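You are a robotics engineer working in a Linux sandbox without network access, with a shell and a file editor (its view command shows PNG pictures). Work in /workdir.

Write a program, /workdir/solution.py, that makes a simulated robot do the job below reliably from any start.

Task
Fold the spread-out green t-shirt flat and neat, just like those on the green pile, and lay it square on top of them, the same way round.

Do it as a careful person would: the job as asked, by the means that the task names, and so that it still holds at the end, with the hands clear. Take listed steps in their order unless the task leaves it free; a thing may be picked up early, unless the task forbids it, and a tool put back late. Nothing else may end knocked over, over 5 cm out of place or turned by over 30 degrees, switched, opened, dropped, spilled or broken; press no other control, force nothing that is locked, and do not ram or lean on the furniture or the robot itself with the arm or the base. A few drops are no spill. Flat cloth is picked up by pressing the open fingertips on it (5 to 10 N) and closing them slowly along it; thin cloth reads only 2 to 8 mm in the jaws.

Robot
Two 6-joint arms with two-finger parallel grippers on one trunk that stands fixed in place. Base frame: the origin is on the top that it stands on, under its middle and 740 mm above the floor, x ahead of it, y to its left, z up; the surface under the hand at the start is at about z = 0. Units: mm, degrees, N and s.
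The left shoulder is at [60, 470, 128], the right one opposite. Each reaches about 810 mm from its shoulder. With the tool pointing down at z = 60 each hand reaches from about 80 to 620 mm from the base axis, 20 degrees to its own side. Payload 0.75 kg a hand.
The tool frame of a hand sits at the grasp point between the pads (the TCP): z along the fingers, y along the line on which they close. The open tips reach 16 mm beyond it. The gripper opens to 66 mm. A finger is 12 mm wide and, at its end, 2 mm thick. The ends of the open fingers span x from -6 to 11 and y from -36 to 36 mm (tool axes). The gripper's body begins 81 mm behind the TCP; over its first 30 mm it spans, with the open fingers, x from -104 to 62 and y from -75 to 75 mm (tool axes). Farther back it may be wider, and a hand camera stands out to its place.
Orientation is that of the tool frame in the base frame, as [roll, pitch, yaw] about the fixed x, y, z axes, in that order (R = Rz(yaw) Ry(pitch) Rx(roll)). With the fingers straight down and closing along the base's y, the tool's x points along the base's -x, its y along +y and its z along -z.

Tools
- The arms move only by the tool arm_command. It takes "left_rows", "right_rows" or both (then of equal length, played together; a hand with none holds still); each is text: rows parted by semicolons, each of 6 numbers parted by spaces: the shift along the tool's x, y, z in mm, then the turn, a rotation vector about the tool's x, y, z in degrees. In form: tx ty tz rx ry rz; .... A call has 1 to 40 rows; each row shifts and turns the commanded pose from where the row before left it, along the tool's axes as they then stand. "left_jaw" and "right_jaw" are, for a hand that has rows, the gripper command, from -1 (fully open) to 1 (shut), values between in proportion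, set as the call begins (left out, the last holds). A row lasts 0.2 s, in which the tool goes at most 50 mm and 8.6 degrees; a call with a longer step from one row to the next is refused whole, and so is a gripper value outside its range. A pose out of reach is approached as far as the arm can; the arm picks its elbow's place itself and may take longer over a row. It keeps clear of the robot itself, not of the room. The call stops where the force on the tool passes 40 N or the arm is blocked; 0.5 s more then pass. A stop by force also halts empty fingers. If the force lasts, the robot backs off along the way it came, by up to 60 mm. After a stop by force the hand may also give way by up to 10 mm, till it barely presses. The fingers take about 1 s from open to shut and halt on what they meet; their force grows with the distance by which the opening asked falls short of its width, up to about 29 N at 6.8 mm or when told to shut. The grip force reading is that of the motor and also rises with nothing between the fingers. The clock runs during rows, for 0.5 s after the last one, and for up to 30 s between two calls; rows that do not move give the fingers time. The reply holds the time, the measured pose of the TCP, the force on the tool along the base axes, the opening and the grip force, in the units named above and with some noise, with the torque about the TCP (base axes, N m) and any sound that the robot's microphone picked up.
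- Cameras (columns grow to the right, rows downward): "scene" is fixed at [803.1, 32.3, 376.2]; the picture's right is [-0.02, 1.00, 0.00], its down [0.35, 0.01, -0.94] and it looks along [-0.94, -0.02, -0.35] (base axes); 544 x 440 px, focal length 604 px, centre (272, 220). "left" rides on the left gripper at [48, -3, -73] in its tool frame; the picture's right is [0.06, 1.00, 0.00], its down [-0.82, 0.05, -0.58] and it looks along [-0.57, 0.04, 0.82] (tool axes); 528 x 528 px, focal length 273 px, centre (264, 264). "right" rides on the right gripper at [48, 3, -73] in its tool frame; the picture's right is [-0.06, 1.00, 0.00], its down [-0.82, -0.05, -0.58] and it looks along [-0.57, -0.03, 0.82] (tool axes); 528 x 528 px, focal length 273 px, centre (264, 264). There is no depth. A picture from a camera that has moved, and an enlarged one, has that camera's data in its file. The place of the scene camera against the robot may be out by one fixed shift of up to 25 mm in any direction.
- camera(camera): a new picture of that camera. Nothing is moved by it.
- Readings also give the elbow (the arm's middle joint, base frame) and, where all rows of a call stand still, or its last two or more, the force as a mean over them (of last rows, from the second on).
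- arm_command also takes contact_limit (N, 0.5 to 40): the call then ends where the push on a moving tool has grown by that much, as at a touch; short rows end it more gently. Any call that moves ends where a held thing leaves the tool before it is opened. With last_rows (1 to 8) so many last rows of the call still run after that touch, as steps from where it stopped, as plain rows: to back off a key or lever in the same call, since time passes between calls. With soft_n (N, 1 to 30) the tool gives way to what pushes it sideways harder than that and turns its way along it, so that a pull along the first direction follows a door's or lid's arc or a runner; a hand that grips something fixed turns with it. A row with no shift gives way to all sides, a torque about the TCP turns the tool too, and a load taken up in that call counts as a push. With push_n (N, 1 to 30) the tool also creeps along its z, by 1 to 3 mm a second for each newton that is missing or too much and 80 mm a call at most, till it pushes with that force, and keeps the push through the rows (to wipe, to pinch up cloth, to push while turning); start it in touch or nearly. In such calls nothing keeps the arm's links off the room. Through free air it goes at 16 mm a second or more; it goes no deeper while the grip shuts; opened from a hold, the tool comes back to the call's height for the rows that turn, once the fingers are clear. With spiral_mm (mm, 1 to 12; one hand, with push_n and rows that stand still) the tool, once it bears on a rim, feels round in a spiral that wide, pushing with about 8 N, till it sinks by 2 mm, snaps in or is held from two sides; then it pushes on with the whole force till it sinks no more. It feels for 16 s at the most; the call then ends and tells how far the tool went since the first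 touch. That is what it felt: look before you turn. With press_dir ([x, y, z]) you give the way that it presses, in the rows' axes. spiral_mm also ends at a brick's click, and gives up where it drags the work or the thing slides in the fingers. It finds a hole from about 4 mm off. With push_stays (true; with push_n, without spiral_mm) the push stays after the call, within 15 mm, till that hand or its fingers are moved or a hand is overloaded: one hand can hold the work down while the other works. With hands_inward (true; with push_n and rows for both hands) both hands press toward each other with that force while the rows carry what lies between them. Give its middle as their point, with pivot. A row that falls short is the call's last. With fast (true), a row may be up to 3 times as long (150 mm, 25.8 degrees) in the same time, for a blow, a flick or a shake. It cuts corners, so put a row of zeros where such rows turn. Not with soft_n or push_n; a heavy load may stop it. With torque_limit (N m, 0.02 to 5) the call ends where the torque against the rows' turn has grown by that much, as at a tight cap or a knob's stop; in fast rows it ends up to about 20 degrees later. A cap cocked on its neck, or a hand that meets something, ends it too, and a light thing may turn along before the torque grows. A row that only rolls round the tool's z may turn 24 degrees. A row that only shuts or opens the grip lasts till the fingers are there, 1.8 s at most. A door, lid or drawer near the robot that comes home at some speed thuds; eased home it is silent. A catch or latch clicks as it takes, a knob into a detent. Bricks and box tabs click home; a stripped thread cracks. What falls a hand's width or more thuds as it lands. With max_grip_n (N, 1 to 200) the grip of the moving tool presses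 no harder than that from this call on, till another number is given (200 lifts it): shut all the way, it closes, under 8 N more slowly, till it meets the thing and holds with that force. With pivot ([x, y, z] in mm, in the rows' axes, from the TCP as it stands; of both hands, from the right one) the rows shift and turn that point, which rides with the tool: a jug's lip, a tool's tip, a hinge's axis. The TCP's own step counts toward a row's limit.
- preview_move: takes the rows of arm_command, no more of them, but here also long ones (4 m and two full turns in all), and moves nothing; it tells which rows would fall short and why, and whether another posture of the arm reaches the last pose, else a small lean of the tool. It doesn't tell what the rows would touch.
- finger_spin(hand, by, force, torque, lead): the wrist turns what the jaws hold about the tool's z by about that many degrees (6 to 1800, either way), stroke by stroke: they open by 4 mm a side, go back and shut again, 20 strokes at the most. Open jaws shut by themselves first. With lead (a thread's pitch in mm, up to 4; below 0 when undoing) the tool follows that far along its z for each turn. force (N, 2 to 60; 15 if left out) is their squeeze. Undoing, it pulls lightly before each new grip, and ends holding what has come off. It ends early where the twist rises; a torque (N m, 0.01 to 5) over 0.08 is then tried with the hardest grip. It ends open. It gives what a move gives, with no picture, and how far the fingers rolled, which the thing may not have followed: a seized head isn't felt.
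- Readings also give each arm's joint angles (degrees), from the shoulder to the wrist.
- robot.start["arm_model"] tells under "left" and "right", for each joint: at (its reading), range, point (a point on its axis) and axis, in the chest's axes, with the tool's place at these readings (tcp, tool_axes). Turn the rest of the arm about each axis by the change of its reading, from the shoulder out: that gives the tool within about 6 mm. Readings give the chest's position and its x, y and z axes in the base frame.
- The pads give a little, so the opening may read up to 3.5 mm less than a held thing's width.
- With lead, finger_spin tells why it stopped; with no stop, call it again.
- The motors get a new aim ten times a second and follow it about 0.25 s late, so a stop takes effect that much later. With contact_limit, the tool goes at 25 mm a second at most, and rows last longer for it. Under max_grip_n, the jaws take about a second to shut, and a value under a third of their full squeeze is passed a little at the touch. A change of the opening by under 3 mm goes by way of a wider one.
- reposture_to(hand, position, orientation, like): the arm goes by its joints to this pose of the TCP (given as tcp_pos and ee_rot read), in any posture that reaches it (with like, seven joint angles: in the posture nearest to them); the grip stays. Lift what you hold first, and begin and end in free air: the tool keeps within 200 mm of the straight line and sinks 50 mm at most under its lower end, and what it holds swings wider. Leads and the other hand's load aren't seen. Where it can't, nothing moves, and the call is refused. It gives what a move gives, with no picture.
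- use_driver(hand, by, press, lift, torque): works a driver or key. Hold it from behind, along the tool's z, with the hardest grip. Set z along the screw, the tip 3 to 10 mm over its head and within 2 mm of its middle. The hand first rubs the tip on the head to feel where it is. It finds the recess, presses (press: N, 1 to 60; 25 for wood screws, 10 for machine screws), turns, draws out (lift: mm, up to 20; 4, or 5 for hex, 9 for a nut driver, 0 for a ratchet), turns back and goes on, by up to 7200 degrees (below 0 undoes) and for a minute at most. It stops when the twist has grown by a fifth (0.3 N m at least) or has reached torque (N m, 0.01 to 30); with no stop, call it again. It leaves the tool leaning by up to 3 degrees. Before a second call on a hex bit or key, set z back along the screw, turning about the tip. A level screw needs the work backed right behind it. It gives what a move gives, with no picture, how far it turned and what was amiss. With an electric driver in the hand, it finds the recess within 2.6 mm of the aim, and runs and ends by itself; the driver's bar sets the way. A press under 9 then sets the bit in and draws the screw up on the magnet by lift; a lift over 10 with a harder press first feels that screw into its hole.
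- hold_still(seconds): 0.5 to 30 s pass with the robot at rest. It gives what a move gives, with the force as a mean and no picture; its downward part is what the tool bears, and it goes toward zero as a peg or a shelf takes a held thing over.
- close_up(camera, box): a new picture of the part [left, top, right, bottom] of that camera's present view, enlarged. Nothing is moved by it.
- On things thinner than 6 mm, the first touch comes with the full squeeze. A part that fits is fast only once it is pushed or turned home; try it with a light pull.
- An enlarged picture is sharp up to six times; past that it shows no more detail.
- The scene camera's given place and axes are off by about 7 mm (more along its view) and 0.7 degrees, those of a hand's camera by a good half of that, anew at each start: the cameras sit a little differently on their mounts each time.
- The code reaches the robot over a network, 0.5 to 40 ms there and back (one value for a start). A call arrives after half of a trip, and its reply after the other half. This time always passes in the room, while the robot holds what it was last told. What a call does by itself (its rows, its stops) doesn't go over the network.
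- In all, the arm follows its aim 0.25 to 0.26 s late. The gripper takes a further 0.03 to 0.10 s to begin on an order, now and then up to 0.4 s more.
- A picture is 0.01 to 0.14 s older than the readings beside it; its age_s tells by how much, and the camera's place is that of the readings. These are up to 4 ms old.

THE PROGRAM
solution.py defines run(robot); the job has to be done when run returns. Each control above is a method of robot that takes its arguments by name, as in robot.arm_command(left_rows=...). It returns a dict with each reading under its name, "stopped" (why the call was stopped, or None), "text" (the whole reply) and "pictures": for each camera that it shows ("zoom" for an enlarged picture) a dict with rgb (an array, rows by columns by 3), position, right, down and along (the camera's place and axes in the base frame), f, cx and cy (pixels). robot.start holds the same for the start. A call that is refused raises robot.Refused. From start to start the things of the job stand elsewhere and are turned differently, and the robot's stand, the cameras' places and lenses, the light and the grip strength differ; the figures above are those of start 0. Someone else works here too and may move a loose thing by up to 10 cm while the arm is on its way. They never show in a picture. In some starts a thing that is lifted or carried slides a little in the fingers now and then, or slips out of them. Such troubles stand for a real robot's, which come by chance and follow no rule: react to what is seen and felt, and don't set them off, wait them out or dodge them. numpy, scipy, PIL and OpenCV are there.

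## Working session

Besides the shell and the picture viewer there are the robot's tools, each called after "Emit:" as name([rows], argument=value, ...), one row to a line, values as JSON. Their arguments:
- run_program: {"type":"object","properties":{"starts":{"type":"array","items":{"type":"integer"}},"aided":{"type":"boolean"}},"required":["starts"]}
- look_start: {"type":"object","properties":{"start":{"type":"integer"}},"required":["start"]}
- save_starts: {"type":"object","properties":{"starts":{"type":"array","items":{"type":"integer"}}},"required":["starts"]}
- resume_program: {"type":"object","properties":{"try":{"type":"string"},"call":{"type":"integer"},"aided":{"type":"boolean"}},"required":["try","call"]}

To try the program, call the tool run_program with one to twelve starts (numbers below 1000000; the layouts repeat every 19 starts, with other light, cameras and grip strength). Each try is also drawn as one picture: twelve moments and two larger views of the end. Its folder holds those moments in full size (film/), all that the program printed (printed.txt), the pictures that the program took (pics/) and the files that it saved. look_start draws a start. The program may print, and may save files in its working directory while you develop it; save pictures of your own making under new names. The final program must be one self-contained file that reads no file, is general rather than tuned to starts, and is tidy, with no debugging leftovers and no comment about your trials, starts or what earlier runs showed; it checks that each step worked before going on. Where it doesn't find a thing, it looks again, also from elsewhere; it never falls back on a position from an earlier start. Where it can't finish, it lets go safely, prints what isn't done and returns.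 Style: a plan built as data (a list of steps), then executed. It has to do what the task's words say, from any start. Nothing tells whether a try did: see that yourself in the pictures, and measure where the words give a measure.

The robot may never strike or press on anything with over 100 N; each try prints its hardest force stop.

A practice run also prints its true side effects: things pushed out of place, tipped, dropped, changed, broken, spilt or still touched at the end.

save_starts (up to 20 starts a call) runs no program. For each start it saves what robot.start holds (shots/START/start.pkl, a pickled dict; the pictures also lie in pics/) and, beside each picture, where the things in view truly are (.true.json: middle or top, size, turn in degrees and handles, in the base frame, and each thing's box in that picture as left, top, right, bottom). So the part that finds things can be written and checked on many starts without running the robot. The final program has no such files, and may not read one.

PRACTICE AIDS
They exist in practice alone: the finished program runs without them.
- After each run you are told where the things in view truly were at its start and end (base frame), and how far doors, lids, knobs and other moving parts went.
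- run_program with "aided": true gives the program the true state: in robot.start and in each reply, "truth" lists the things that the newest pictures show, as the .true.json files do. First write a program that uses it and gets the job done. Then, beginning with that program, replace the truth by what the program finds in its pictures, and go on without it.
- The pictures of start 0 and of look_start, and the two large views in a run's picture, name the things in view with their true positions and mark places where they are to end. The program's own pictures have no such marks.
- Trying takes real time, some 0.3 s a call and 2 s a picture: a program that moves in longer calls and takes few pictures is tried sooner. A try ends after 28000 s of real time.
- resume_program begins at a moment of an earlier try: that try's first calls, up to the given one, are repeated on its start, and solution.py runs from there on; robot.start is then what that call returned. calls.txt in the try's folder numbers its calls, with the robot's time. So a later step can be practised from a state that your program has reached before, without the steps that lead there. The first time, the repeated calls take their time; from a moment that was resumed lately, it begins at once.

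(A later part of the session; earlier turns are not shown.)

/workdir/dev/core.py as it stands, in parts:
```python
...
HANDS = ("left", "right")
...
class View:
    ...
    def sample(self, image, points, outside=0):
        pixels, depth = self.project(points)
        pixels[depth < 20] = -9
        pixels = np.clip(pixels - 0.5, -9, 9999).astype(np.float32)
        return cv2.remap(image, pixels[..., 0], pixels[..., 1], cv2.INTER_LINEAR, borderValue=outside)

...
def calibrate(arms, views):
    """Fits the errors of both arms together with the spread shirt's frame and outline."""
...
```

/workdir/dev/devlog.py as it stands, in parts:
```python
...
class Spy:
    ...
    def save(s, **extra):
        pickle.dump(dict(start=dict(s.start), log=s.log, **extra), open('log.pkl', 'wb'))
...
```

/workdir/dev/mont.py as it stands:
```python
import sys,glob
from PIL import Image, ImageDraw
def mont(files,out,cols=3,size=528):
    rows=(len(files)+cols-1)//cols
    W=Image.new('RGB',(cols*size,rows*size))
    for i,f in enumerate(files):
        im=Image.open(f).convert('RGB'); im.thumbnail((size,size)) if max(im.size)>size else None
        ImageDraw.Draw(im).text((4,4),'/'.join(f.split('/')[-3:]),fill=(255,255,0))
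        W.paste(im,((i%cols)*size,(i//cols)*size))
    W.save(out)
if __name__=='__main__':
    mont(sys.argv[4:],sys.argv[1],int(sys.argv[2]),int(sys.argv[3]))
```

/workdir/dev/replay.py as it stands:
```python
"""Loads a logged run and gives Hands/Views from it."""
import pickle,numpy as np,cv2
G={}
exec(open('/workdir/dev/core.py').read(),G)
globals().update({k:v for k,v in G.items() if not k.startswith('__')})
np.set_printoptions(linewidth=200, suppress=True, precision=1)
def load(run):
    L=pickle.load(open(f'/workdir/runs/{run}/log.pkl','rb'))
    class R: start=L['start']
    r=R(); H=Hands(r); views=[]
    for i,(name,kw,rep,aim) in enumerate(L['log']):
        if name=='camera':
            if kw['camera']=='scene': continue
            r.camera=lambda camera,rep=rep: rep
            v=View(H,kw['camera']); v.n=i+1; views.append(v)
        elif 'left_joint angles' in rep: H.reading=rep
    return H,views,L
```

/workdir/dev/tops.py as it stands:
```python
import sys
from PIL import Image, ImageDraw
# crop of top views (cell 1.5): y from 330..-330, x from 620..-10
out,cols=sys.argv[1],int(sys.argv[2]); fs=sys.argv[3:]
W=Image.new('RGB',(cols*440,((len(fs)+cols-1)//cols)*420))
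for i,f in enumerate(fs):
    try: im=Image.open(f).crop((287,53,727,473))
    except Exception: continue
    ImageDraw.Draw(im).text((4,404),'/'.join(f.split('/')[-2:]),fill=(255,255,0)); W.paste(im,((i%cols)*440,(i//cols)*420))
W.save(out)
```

Emit:
run_program(starts=[4,23,42,61,80,99])

```text
start 4: the program ran to its end; ended at 101 s after 61 calls; force stops 0; side effects: ct tee is still touched; picture: runs/010_start4/film.png
truly, at the start (base frame, mm): green t-shirt middle [320.0, 83.0, 2.0], its own corners (two of the hem, then the upper outer ends) [[71.0, 221.0, 2.0], [110.0, -110.0, 2.0], [464.0, -154.0, 3.0], [404.0, 347.0, 3.0]], the middle of its top edge [522.0, 107.0, 2.0], 100% lying open; folded green t-shirt middle [374.0, 509.0, 52.0], turned 90.0 degrees; folded green t-shirt middle [368.0, 515.0, 31.0], turned 91.0 degrees; folded green t-shirt middle [365.0, 511.0, 10.0], turned 89.0 degrees
truly, at the end (base frame, mm): green t-shirt middle [286.0, 6.0, 10.0], its own corners (two of the hem, then the upper outer ends) [[500.0, 57.0, 24.0], [499.0, -63.0, 25.0], [188.0, 19.0, 21.0], [217.0, -13.0, 10.0]], the middle of its top edge [213.0, 6.0, 6.0], 48% lying open
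TROUBLE the right hand cannot reach [493. -50.  89.]
8.2, 135.6]
left_elbow: [102.2, 266.0, 351.9]
right_tcp_pos: [486.3, -63.2, 25.9]
right_ee_rot: [175.3, 1.6, -178.8]
right_contact_force: [-1.5, -1.8, 0.6]
right_mean force: [-1.4, -1.33, 0.02]
right_wrist_torque: [0.07, -0.13, -0.03]
right_width: 24.4
right_finger_force: 0.1
right_joint angles: [42.8, 53.4, 0.0, 43.2, 2.5, 79.2, 41.1]
right_elbow: [262.9, -282.1, 259.3]
left joints allow a turn about the tool's z of: [310.0, -40.0]
right joints allow a turn about the tool's z of: [130.0, -210.0]
chest position: [-0.0, 0.1, 127.9]
chest axes: [[1.0, 0.0, 0.0], [0.0, 1.0, 0.0], [0.0, 0.0, 1.0]]

start 23: the program ran to its end; ended at 94 s after 61 calls; force stops 0; side effects: ct tee is still touched; picture: runs/010_start23/film.png
truly, at the start (base frame, mm): green t-shirt middle [320.0, 83.0, 2.0], its own corners (two of the hem, then the upper outer ends) [[70.0, 221.0, 2.0], [110.0, -110.0, 2.0], [464.0, -154.0, 3.0], [404.0, 347.0, 3.0]], the middle of its top edge [522.0, 107.0, 2.0], 100% lying open; folded green t-shirt middle [374.0, 509.0, 52.0], turned 90.0 degrees; folded green t-shirt middle [368.0, 515.0, 31.0], turned 91.0 degrees; folded green t-shirt middle [365.0, 511.0, 10.0], turned 89.0 degrees
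truly, at the end (base frame, mm): green t-shirt middle [276.0, 2.0, 10.0], its own corners (two of the hem, then the upper outer ends) [[491.0, 89.0, 19.0], [491.0, -60.0, 24.0], [140.0, -82.0, 17.0], [154.0, 91.0, 22.0]], the middle of its top edge [203.0, 7.0, 6.0], 43% lying open
TROUBLE the right hand cannot reach [484. -53.  89.]
, 6.5]
left_elbow: [98.9, 251.0, 338.1]
right_tcp_pos: [475.1, -63.4, 29.3]
right_ee_rot: [176.8, -0.5, -178.9]
right_contact_force: [-2.2, -1.5, -0.7]
right_mean force: [-4.16, -3.89, -0.63]
right_wrist_torque: [0.08, -0.03, -0.03]
right_width: 24.4
right_finger_force: 0.1
right_joint angles: [43.5, 53.4, 0.0, 42.5, 2.8, 82.4, 42.0]
right_elbow: [260.0, -279.9, 258.9]
left joints allow a turn about the tool's z of: [180.0, -160.0]
right joints allow a turn about the tool's z of: [130.0, -210.0]
chest position: [-0.0, -0.1, 128.1]
chest axes: [[1.0, 0.0, 0.0], [0.0, 1.0, 0.0], [0.0, 0.0, 1.0]]

start 42: the program ran to its end; ended at 201 s after 119 calls; force stops 0; side effects: none; picture: runs/010_start42/film.png
truly, at the start (base frame, mm): green t-shirt middle [320.0, 83.0, 2.0], its own corners (two of the hem, then the upper outer ends) [[71.0, 221.0, 2.0], [110.0, -110.0, 2.0], [464.0, -154.0, 3.0], [404.0, 347.0, 3.0]], the middle of its top edge [522.0, 107.0, 2.0], 100% lying open; folded green t-shirt middle [374.0, 509.0, 52.0], turned 90.0 degrees; folded green t-shirt middle [368.0, 515.0, 31.0], turned 91.0 degrees; folded green t-shirt middle [365.0, 511.0, 10.0], turned 89.0 degrees
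truly, at the end (base frame, mm): green t-shirt middle [395.0, 516.0, 84.0], its own corners (two of the hem, then the upper outer ends) [[306.0, 448.0, 64.0], [318.0, 576.0, 64.0], [400.0, 490.0, 81.0], [393.0, 552.0, 84.0]], the middle of its top edge [311.0, 524.0, 95.0], 23% lying open; folded green t-shirt middle [374.0, 509.0, 52.0], turned 90.0 degrees; folded green t-shirt middle [368.0, 515.0, 31.0], turned 91.0 degrees; folded green t-shirt middle [365.0, 511.0, 10.0], turned 89.0 degrees

start 61: the program ran to its end; ended at 196 s after 119 calls; force stops 0; side effects: none; picture: runs/010_start61/film.png
truly, at the start (base frame, mm): green t-shirt middle [320.0, 83.0, 2.0], its own corners (two of the hem, then the upper outer ends) [[71.0, 221.0, 2.0], [110.0, -110.0, 2.0], [464.0, -154.0, 3.0], [404.0, 347.0, 3.0]], the middle of its top edge [522.0, 107.0, 2.0], 100% lying open; folded green t-shirt middle [374.0, 509.0, 52.0], turned 90.0 degrees; folded green t-shirt middle [368.0, 515.0, 31.0], turned 91.0 degrees; folded green t-shirt middle [365.0, 511.0, 10.0], turned 89.0 degrees
truly, at the end (base frame, mm): green t-shirt middle [358.0, 517.0, 84.0], its own corners (two of the hem, then the upper outer ends) [[325.0, 452.0, 64.0], [314.0, 511.0, 64.0], [258.0, 608.0, 9.0], [254.0, 460.0, 60.0]], the middle of its top edge [396.0, 521.0, 78.0], 25% lying open; folded green t-shirt middle [374.0, 509.0, 52.0], turned 90.0 degrees; folded green t-shirt middle [368.0, 515.0, 31.0], turned 91.0 degrees; folded green t-shirt middle [365.0, 511.0, 10.0], turned 89.0 degrees

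start 80: the program ran to its end; ended at 94 s after 61 calls; force stops 0; side effects: ct tee is still touched; picture: runs/010_start80/film.png
truly, at the start (base frame, mm): green t-shirt middle [320.0, 83.0, 2.0], its own corners (two of the hem, then the upper outer ends) [[71.0, 221.0, 2.0], [110.0, -110.0, 2.0], [464.0, -154.0, 3.0], [404.0, 347.0, 3.0]], the middle of its top edge [522.0, 107.0, 2.0], 100% lying open; folded green t-shirt middle [374.0, 509.0, 52.0], turned 90.0 degrees; folded green t-shirt middle [368.0, 515.0, 31.0], turned 91.0 degrees; folded green t-shirt middle [365.0, 511.0, 10.0], turned 89.0 degrees
truly, at the end (base frame, mm): green t-shirt middle [263.0, 0.0, 9.0], its own corners (two of the hem, then the upper outer ends) [[486.0, 32.0, 15.0], [477.0, -75.0, 22.0], [210.0, -62.0, 17.0], [202.0, -19.0, 17.0]], the middle of its top edge [75.0, -9.0, 2.0], 47% lying open
TROUBLE the right hand cannot reach [482. -60.  89.]
4, 138.7]
left_elbow: [91.0, 242.9, 331.0]
right_tcp_pos: [472.2, -71.6, 28.9]
right_ee_rot: [178.2, -1.8, -179.5]
right_contact_force: [-3.4, -3.2, -0.3]
right_mean force: [-4.53, -4.12, -0.27]
right_wrist_torque: [0.06, 0.03, 0.02]
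right_width: 24.4
right_finger_force: 0.1
right_joint angles: [43.1, 53.0, 0.0, 43.2, 2.6, 84.0, 42.3]
right_elbow: [261.1, -281.9, 261.0]
left joints allow a turn about the tool's z of: [310.0, -30.0]
right joints allow a turn about the tool's z of: [130.0, -210.0]
chest position: [-0.0, -0.0, 127.9]
chest axes: [[1.0, 0.0, 0.0], [0.0, 1.0, 0.0], [0.0, 0.0, 1.0]]

start 99: the program ran to its end; ended at 70 s after 44 calls; force stops 0; side effects: ct tee is still touched; picture: runs/010_start99/film.png
truly, at the start (base frame, mm): green t-shirt middle [320.0, 83.0, 2.0], its own corners (two of the hem, then the upper outer ends) [[71.0, 221.0, 2.0], [110.0, -110.0, 2.0], [464.0, -154.0, 3.0], [404.0, 347.0, 3.0]], the middle of its top edge [522.0, 107.0, 2.0], 100% lying open; folded green t-shirt middle [374.0, 509.0, 52.0], turned 90.0 degrees; folded green t-shirt middle [368.0, 515.0, 31.0], turned 91.0 degrees; folded green t-shirt middle [365.0, 511.0, 10.0], turned 89.0 degrees
truly, at the end (base frame, mm): green t-shirt middle [283.0, -18.0, 7.0], its own corners (two of the hem, then the upper outer ends) [[494.0, 75.0, 21.0], [497.0, -142.0, 4.0], [169.0, -228.0, 14.0], [189.0, -25.0, 21.0]], the middle of its top edge [224.0, 10.0, 6.0], 65% lying open
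TROUBLE the left hand cannot reach [491.  51.  89.]
, 79.7, 45.1]
left_elbow: [258.1, 284.1, 269.0]
right_tcp_pos: [165.5, -12.6, 24.5]
right_ee_rot: [-177.2, -0.5, 125.2]
right_contact_force: [-0.1, 4.7, 0.1]
right_mean force: [0.58, 5.4, 0.17]
right_wrist_torque: [0.09, -0.09, 0.06]
right_width: 24.4
right_finger_force: 0.0
right_joint angles: [76.1, 31.0, 0.0, 84.8, 2.4, 66.0, 129.7]
right_elbow: [109.0, -271.0, 355.2]
left joints allow a turn about the tool's z of: [220.0, -130.0]
right joints allow a turn about the tool's z of: [40.0, -300.0]
chest position: [-0.1, 0.1, 127.8]
chest axes: [[1.0, 0.0, 0.0], [0.0, 1.0, 0.0], [0.0, 0.0, 1.0]]
```

```bash
cd /workdir; python3 dev/tops.py pics/t.png 4 runs/010_start42/top[1-4].png runs/010_start61/top[1-4].png runs/010_start4/top[12].png runs/010_start23/top[12].png runs/010_start80/top[12].png runs/010_start99/top1.png; tail -n 3 runs/010_start{42,61}/notes.txt | cut -c1-200
```

```text
==> runs/010_start42/notes.txt <==
[103] t=177.6 real=784 shut | l tip [259.6   1.6  12.1] aim [267.3   1.1  22.2] Fz 8.6 w 7.5 g 11.6 | r tip [ 399.8 -300.9  383.7] aim [ 400. -300.  390.] Fz -2.5 w 66.1 g 0.1
[112] t=191.4 real=898 laid | l tip [467.4 512.5  77.1] aim [474. 509.  82.] Fz 2.4 w 7.0 g 10.2 | r tip [ 400.5 -300.8  384. ] aim [ 400. -300.  390.] Fz -2.1 w 66.1 g 0.1
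[119] t=200.9 real=924 end | l tip [374.4 622.  330.8] aim [374. 620. 340.] Fz 3.2 w 65.5 g 0.0 | r tip [ 400.8 -300.9  383.9] aim [ 400. -300.  390.] Fz -0.1 w 66.1 g 0.1

==> runs/010_start61/notes.txt <==
[103] t=171.5 real=774 shut | l tip [243.6   1.2  11. ] aim [248.9   1.1  21.8] Fz 8.4 w 3.8 g 22.2 | r tip [ 398.7 -299.   383.4] aim [ 400. -300.  390.] Fz -2.1 w 66.0 g 0.0
[112] t=185.3 real=887 laid | l tip [468.6 511.4  77.4] aim [474. 509.  82.] Fz 0.0 w 3.6 g 21.7 | r tip [ 399.5 -299.1  383.5] aim [ 400. -300.  390.] Fz -1.6 w 66.0 g 0.0
[119] t=195.6 real=921 end | l tip [375.5 621.  331. ] aim [374. 620. 340.] Fz 2.1 w 65.5 g 0.1 | r tip [ 399.9 -299.4  383.6] aim [ 400. -300.  390.] Fz -1.3 w 66.0 g 0.1
```

View /workdir/pics/t.png

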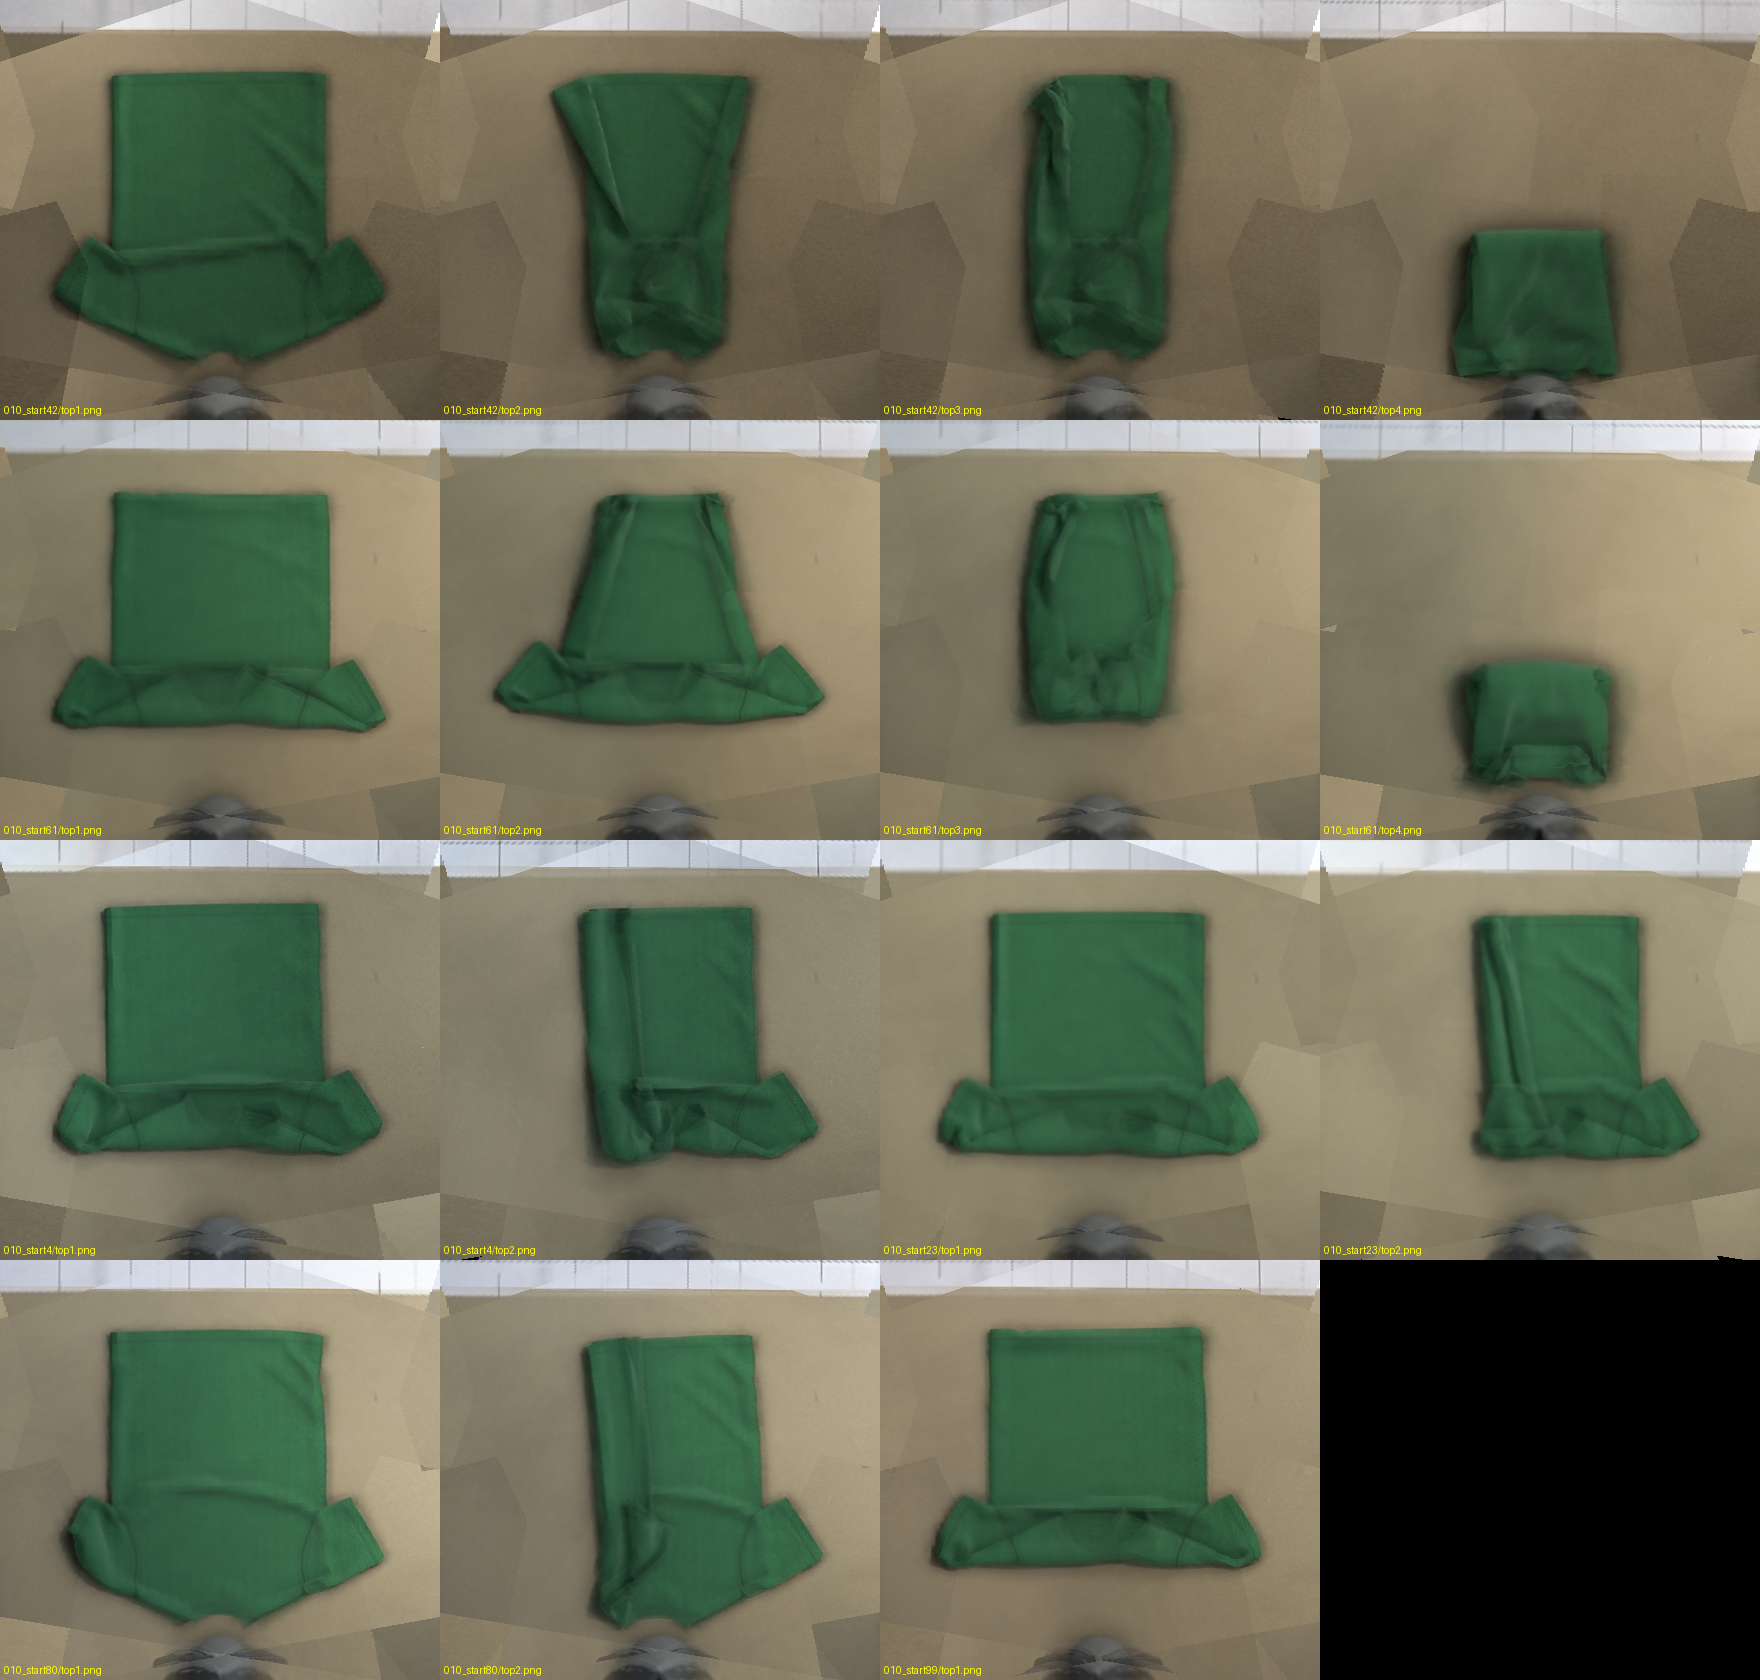

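```bash
cd /workdir; python3 dev/mont.py pics/m.png 4 440 runs/010_start42/s1[ab].png runs/010_start42/s2[ab].png runs/010_start42/s3[a-f].png runs/010_start42/pics/11[79]_left.png; ls runs/010_start42/pics | tail -8
```

```text
132_scene.json
132_scene.png
135_scene.json
135_scene.png
137_left.json
137_left.png
139_left.json
139_left.pngTraceback (most recent call last):
  File "/workdir/dev/mont.py", line 12, in <module>
    mont(sys.argv[4:],sys.argv[1],int(sys.argv[2]),int(sys.argv[3]))
    ~~~~^^^^^^^^^^^^^^^^^^^^^^^^^^^^^^^^^^^^^^^^^^^^^^^^^^^^^^^^^^^^
  File "/workdir/dev/mont.py", line 7, in mont
    im=Image.open(f).convert('RGB'); im.thumbnail((size,size)) if max(im.size)>size else None
       ~~~~~~~~~~^^^
    fp = builtins.open(filename, "rb")
FileNotFoundError: [Errno 2] No such file or directory: 'runs/010_start42/pics/11[79]_left.png'
```

View /workdir/pics/m.png

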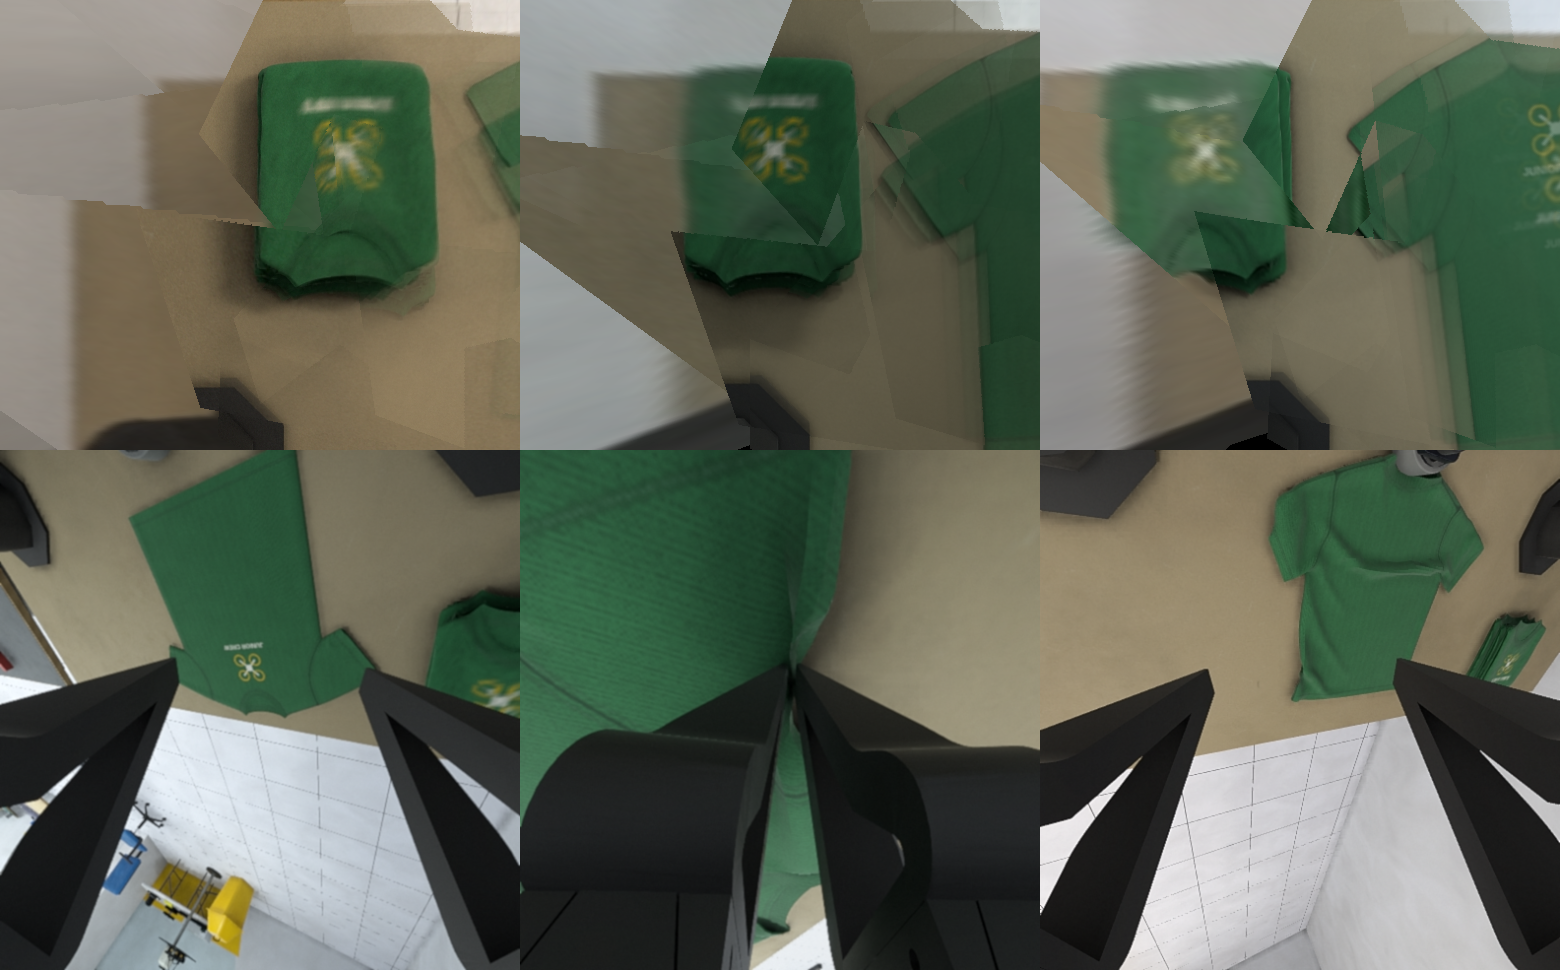

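```bash
cd /workdir; python3 dev/mont.py pics/m.png 4 440 runs/010_start42/s1[ab].png runs/010_start42/s2[ab].png runs/010_start42/s3[a-f].png runs/010_start42/pics/13[79]_left.png
```

```text
(no output)
```

View /workdir/pics/m.png

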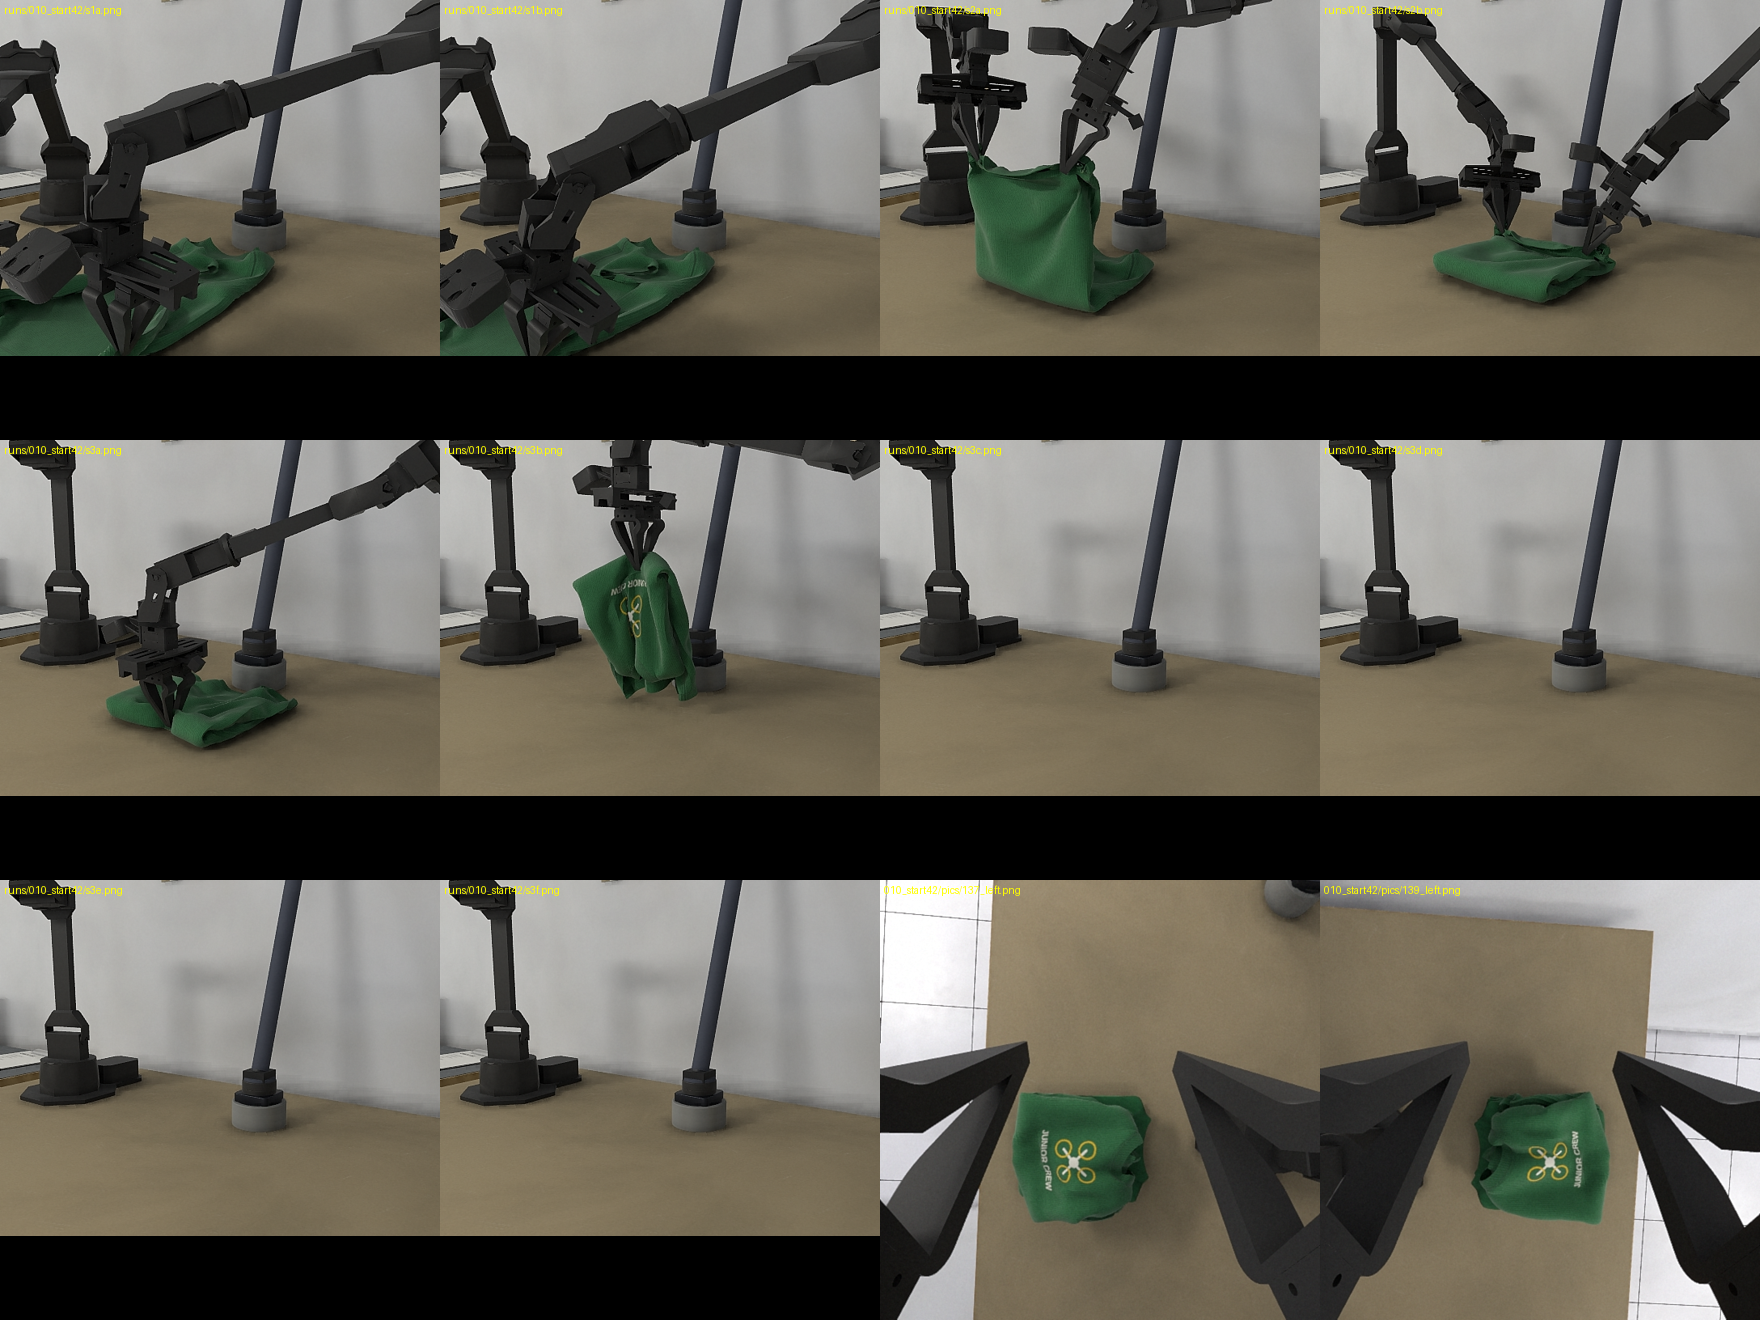

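View /workdir/runs/010_start42/film.png

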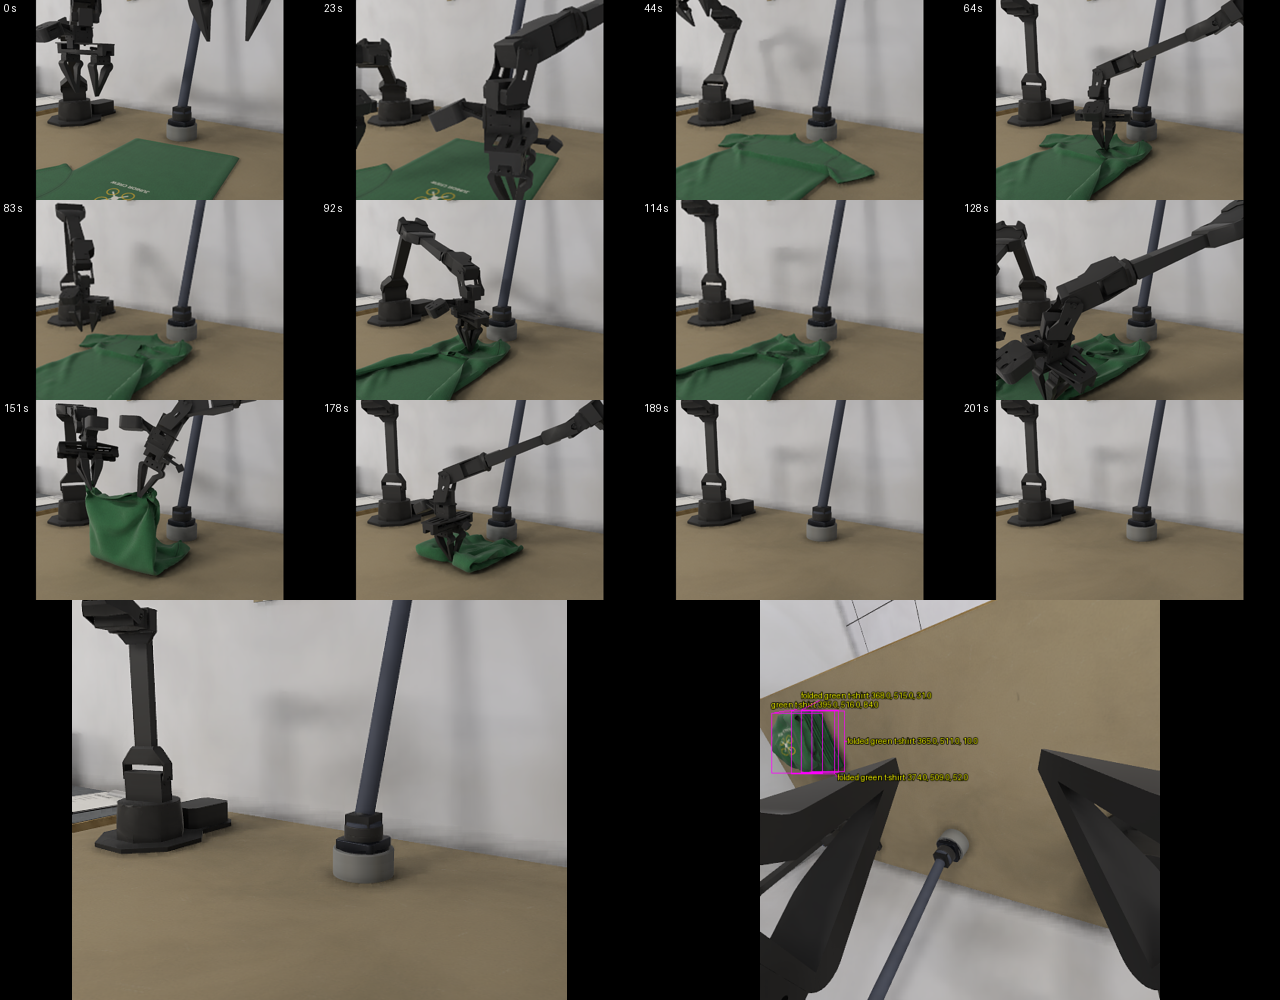

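```bash
cd /workdir; python3 - <<'E'
from PIL import Image
W=Image.new('RGB',(1500,1000))
for i,(f,b) in enumerate([('42/pics/137_left',(140,220,360,440)),('42/pics/139_left',(160,220,380,440)),('61/pics/137_left',(140,220,360,440))]):
    W.paste(Image.open(f'runs/010_start{f}.png').crop(b).resize((500,500),Image.BICUBIC),(i*500,0))
for i,f in enumerate(['s3a','s3b','s3f']):
    W.paste(Image.open(f'runs/010_start61/{f}.png').resize((500,404)),(i*500,500))
W.save('pics/m.png')
E
cat runs/010_start42/notes.txt | cut -c1-210 | grep -v hover | grep -v pressed
```

```text
[18] t=16.8 real=37 fits [0.5 0.6 0.9 0.7 1.3 0.7 0.9 1.  0.6 0.6 0.8 0.8] | l tip [197.3 334.9 376.5] aim [196.3 335.6 381.8] Fz -3.8 w 66.1 g 0.1 | r tip [ 195.7 -343.6  376.8] aim [ 194.2 -342.4  378.1] Fz -
[23] t=28.5 real=127 shut | l tip [447.4 281.    3.6] aim [452.3 282.4  11.6] Fz 9.5 w 2.3 g 31.2 | r tip [487.  -82.6   3.1] aim [492.  -88.3  17.2] Fz 7.3 w 2.6 g 31.1
[24] t=32.5 real=174 up | l tip [541.6 179.2 395.5] aim [545.  180.9 407.6] Fz -3.8 w 2.3 g 30.8 | r tip [ 542.3 -179.4  397.3] aim [ 545.  -180.9  407.6] Fz -4.1 w 2.3 g 31.6
[34] t=48.5 real=233 flipped [71.   1.4] -0.12021370627963039 | l tip [397.5 300.3 385.1] aim [400. 300. 390.] Fz -8.1 w 66.1 g 0.1 | r tip [ 398.6 -300.4  386. ] aim [ 400. -300.  390.] Fz -6.3 w 66.1 g 0.1
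[39] t=59.1 real=265 shut | l tip [199.4 230.4   4.4] aim [202.4 229.6  10.4] Fz 13.1 w 2.3 g 31.7 | r tip [ 400.4 -300.2  386.9] aim [ 400. -300.  390.] Fz -1.0 w 66.1 g 0.0
[42] t=63.8 real=308 s0l down | l tip [192.1  -8.9  14.4] aim [193.5 -17.2  19. ] Fz 2.9 w 2.3 g 30.7 | r tip [ 400.6 -300.3  387. ] aim [ 400. -300.  390.] Fz -0.6 w 66.1 g 0.1
[51] t=87.3 real=403 shut | l tip [402.2 300.4 379.5] aim [400. 300. 390.] Fz -0.2 w 24.1 g 0.1 | r tip [ 200.2 -226.8    2.7] aim [ 201.4 -229.2    8.2] Fz 10.3 w 2.3 g 30.9
[54] t=92.0 real=438 s0r down | l tip [401.7 300.3 380.5] aim [400. 300. 390.] Fz -0.2 w 24.1 g 0.0 | r tip [196.   14.9  13.9] aim [196.   21.3  19. ] Fz 2.0 w 2.3 g 31.2
[69] t=125.1 real=526 shut | l tip [461.  141.2   4.9] aim [465.1 142.9  14. ] Fz 9.5 w 2.0 g 30.8 | r tip [ 474.1 -117.7    3.1] aim [ 477.8 -124.2   15.2] Fz 10.8 w 2.9 g 31.1
[72] t=128.0 real=543 s1 down | l tip [460.4  72.9  14.6] aim [462.8  69.2  19. ] Fz 5.1 w 2.0 g 30.9 | r tip [472.5 -89.2   4.5] aim [476.6 -88.4  19. ] Fz 2.1 w 2.6 g 31.1
[86] t=147.5 real=609 shut | l tip [486.8  57.8   9.1] aim [493.6  63.1  17.1] Fz 9.8 w 3.5 g 30.9 | r tip [495.  -74.5   6.3] aim [498.6 -86.1  16. ] Fz 10.7 w 2.9 g 31.6
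[89] t=154.2 real=662 s2 down | l tip [112.5  70.1  30.4] aim [114.2  67.8  33. ] Fz 3.9 w 3.5 g 30.9 | r tip [112.8 -86.7  33. ] aim [113.8 -85.2  33. ] Fz 3.2 w 2.6 g 30.9
[98] t=165.1 real=702 bundle [163.    6.2] 0.0 [222.  244.5] | l tip [397.6 302.8 382.3] aim [400. 300. 390.] Fz -5.4 w 66.1 g 0.1 | r tip [ 398.5 -300.8  382.7] aim [ 400. -300.  390.] Fz -5.8 w 66.1 g 0.0
[103] t=177.6 real=784 shut | l tip [259.6   1.6  12.1] aim [267.3   1.1  22.2] Fz 8.6 w 7.5 g 11.6 | r tip [ 399.8 -300.9  383.7] aim [ 400. -300.  390.] Fz -2.5 w 66.1 g 0.1
[112] t=191.4 real=898 laid | l tip [467.4 512.5  77.1] aim [474. 509.  82.] Fz 2.4 w 7.0 g 10.2 | r tip [ 400.5 -300.8  384. ] aim [ 400. -300.  390.] Fz -2.1 w 66.1 g 0.1
[119] t=200.9 real=924 end | l tip [374.4 622.  330.8] aim [374. 620. 340.] Fz 3.2 w 65.5 g 0.0 | r tip [ 400.8 -300.9  383.9] aim [ 400. -300.  390.] Fz -0.1 w 66.1 g 0.1Traceback (most recent call last):
  File "<stdin>", line 4, in <module>
    fp = builtins.open(filename, "rb")
FileNotFoundError: [Errno 2] No such file or directory: 'runs/010_start61/pics/137_left.png'
```

View /workdir/pics/m.png

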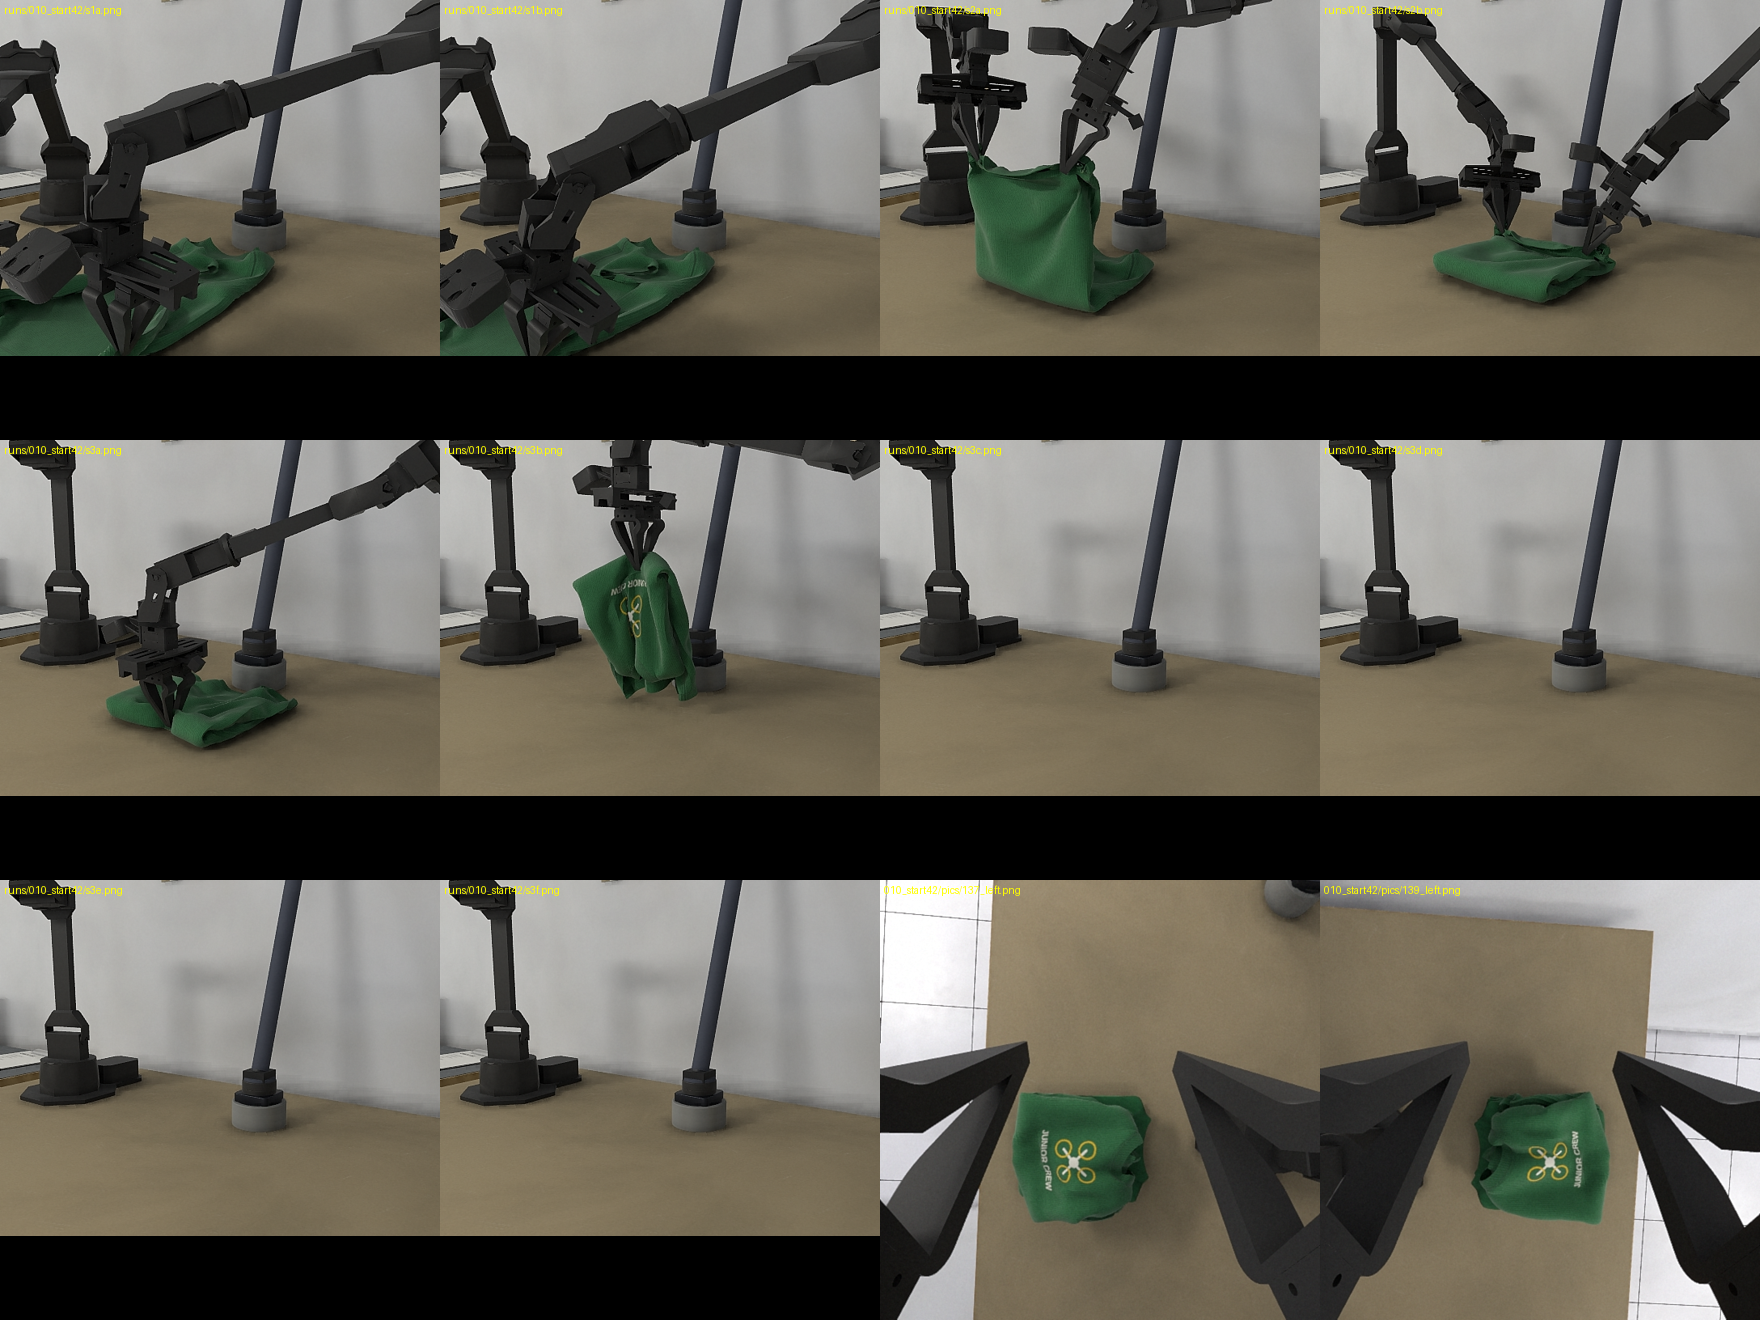

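```bash
cd /workdir; cat > dev/ortho.py <<'E'
"""ortho.py OUT COLS run:call:z[:x0,x1,y0,y1] ... : one view (the first at or after that call) laid on a plane."""
import sys; sys.path.insert(0,'/workdir/dev')
from replay import *
import os
def cached(run):
    H,V,L=load(run); f=f'/workdir/runs/{run}/cal.pkl'
    if not os.path.exists(f):
        calibrate(H.arms,V[:12]); pickle.dump({h:H.arms[h].errors for h in HANDS},open(f,'wb'))
    for h,e in pickle.load(open(f,'rb')).items(): H.arms[h].errors=e
    return H,V,L
def ortho(v,z,box,cell):
    x0,x1,y0,y1=box; X,Y=np.meshgrid(np.arange(x1,x0,-cell),np.arange(y1,y0,-cell),indexing='ij')
    return v.sample(v.rgb,np.dstack([X,Y,np.full(X.shape,float(z))]))
def sheet(ims,cols,out):
    h=max(i.shape[0] for i in ims); w=max(i.shape[1] for i in ims)
    W=np.zeros((h*((len(ims)+cols-1)//cols),w*cols,3),np.uint8)
    for k,i in enumerate(ims): W[k//cols*h:k//cols*h+i.shape[0],k%cols*w:k%cols*w+i.shape[1]]=i
    cv2.imwrite(out,W[...,::-1])
def label(im,t):
    im=np.ascontiguousarray(im); cv2.putText(im,t,(3,12),0,0.4,(255,255,0),1); return im
E
cat > /tmp/a.py <<'E'
import sys; sys.path.insert(0,'/workdir/dev')
from ortho import *
from PIL import Image
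ims=[]
H,V,L=cached('010_start42')
for v in V[-2:]: ims.append(label(ortho(v,85,(220,530,360,660),0.75),'42 end'))
ims.append(label(ortho(V[-8],10,(40,520,-200,200),1.2),'42 strip'))
H,V,L=cached('010_start80'); ims.append(label(ortho(V[-2],10,(40,520,-280,200),1.2),'80'))
for f in ['80/s0a','80/s0b','80/s1a','80/s1b']: ims.append(np.array(Image.open(f'/workdir/runs/010_start{f}.png').convert('RGB').resize((400,324))))
sheet(ims,4,'/workdir/pics/a.png'); print('ok')
E
python3 /tmp/a.py
```

```text
ok
```

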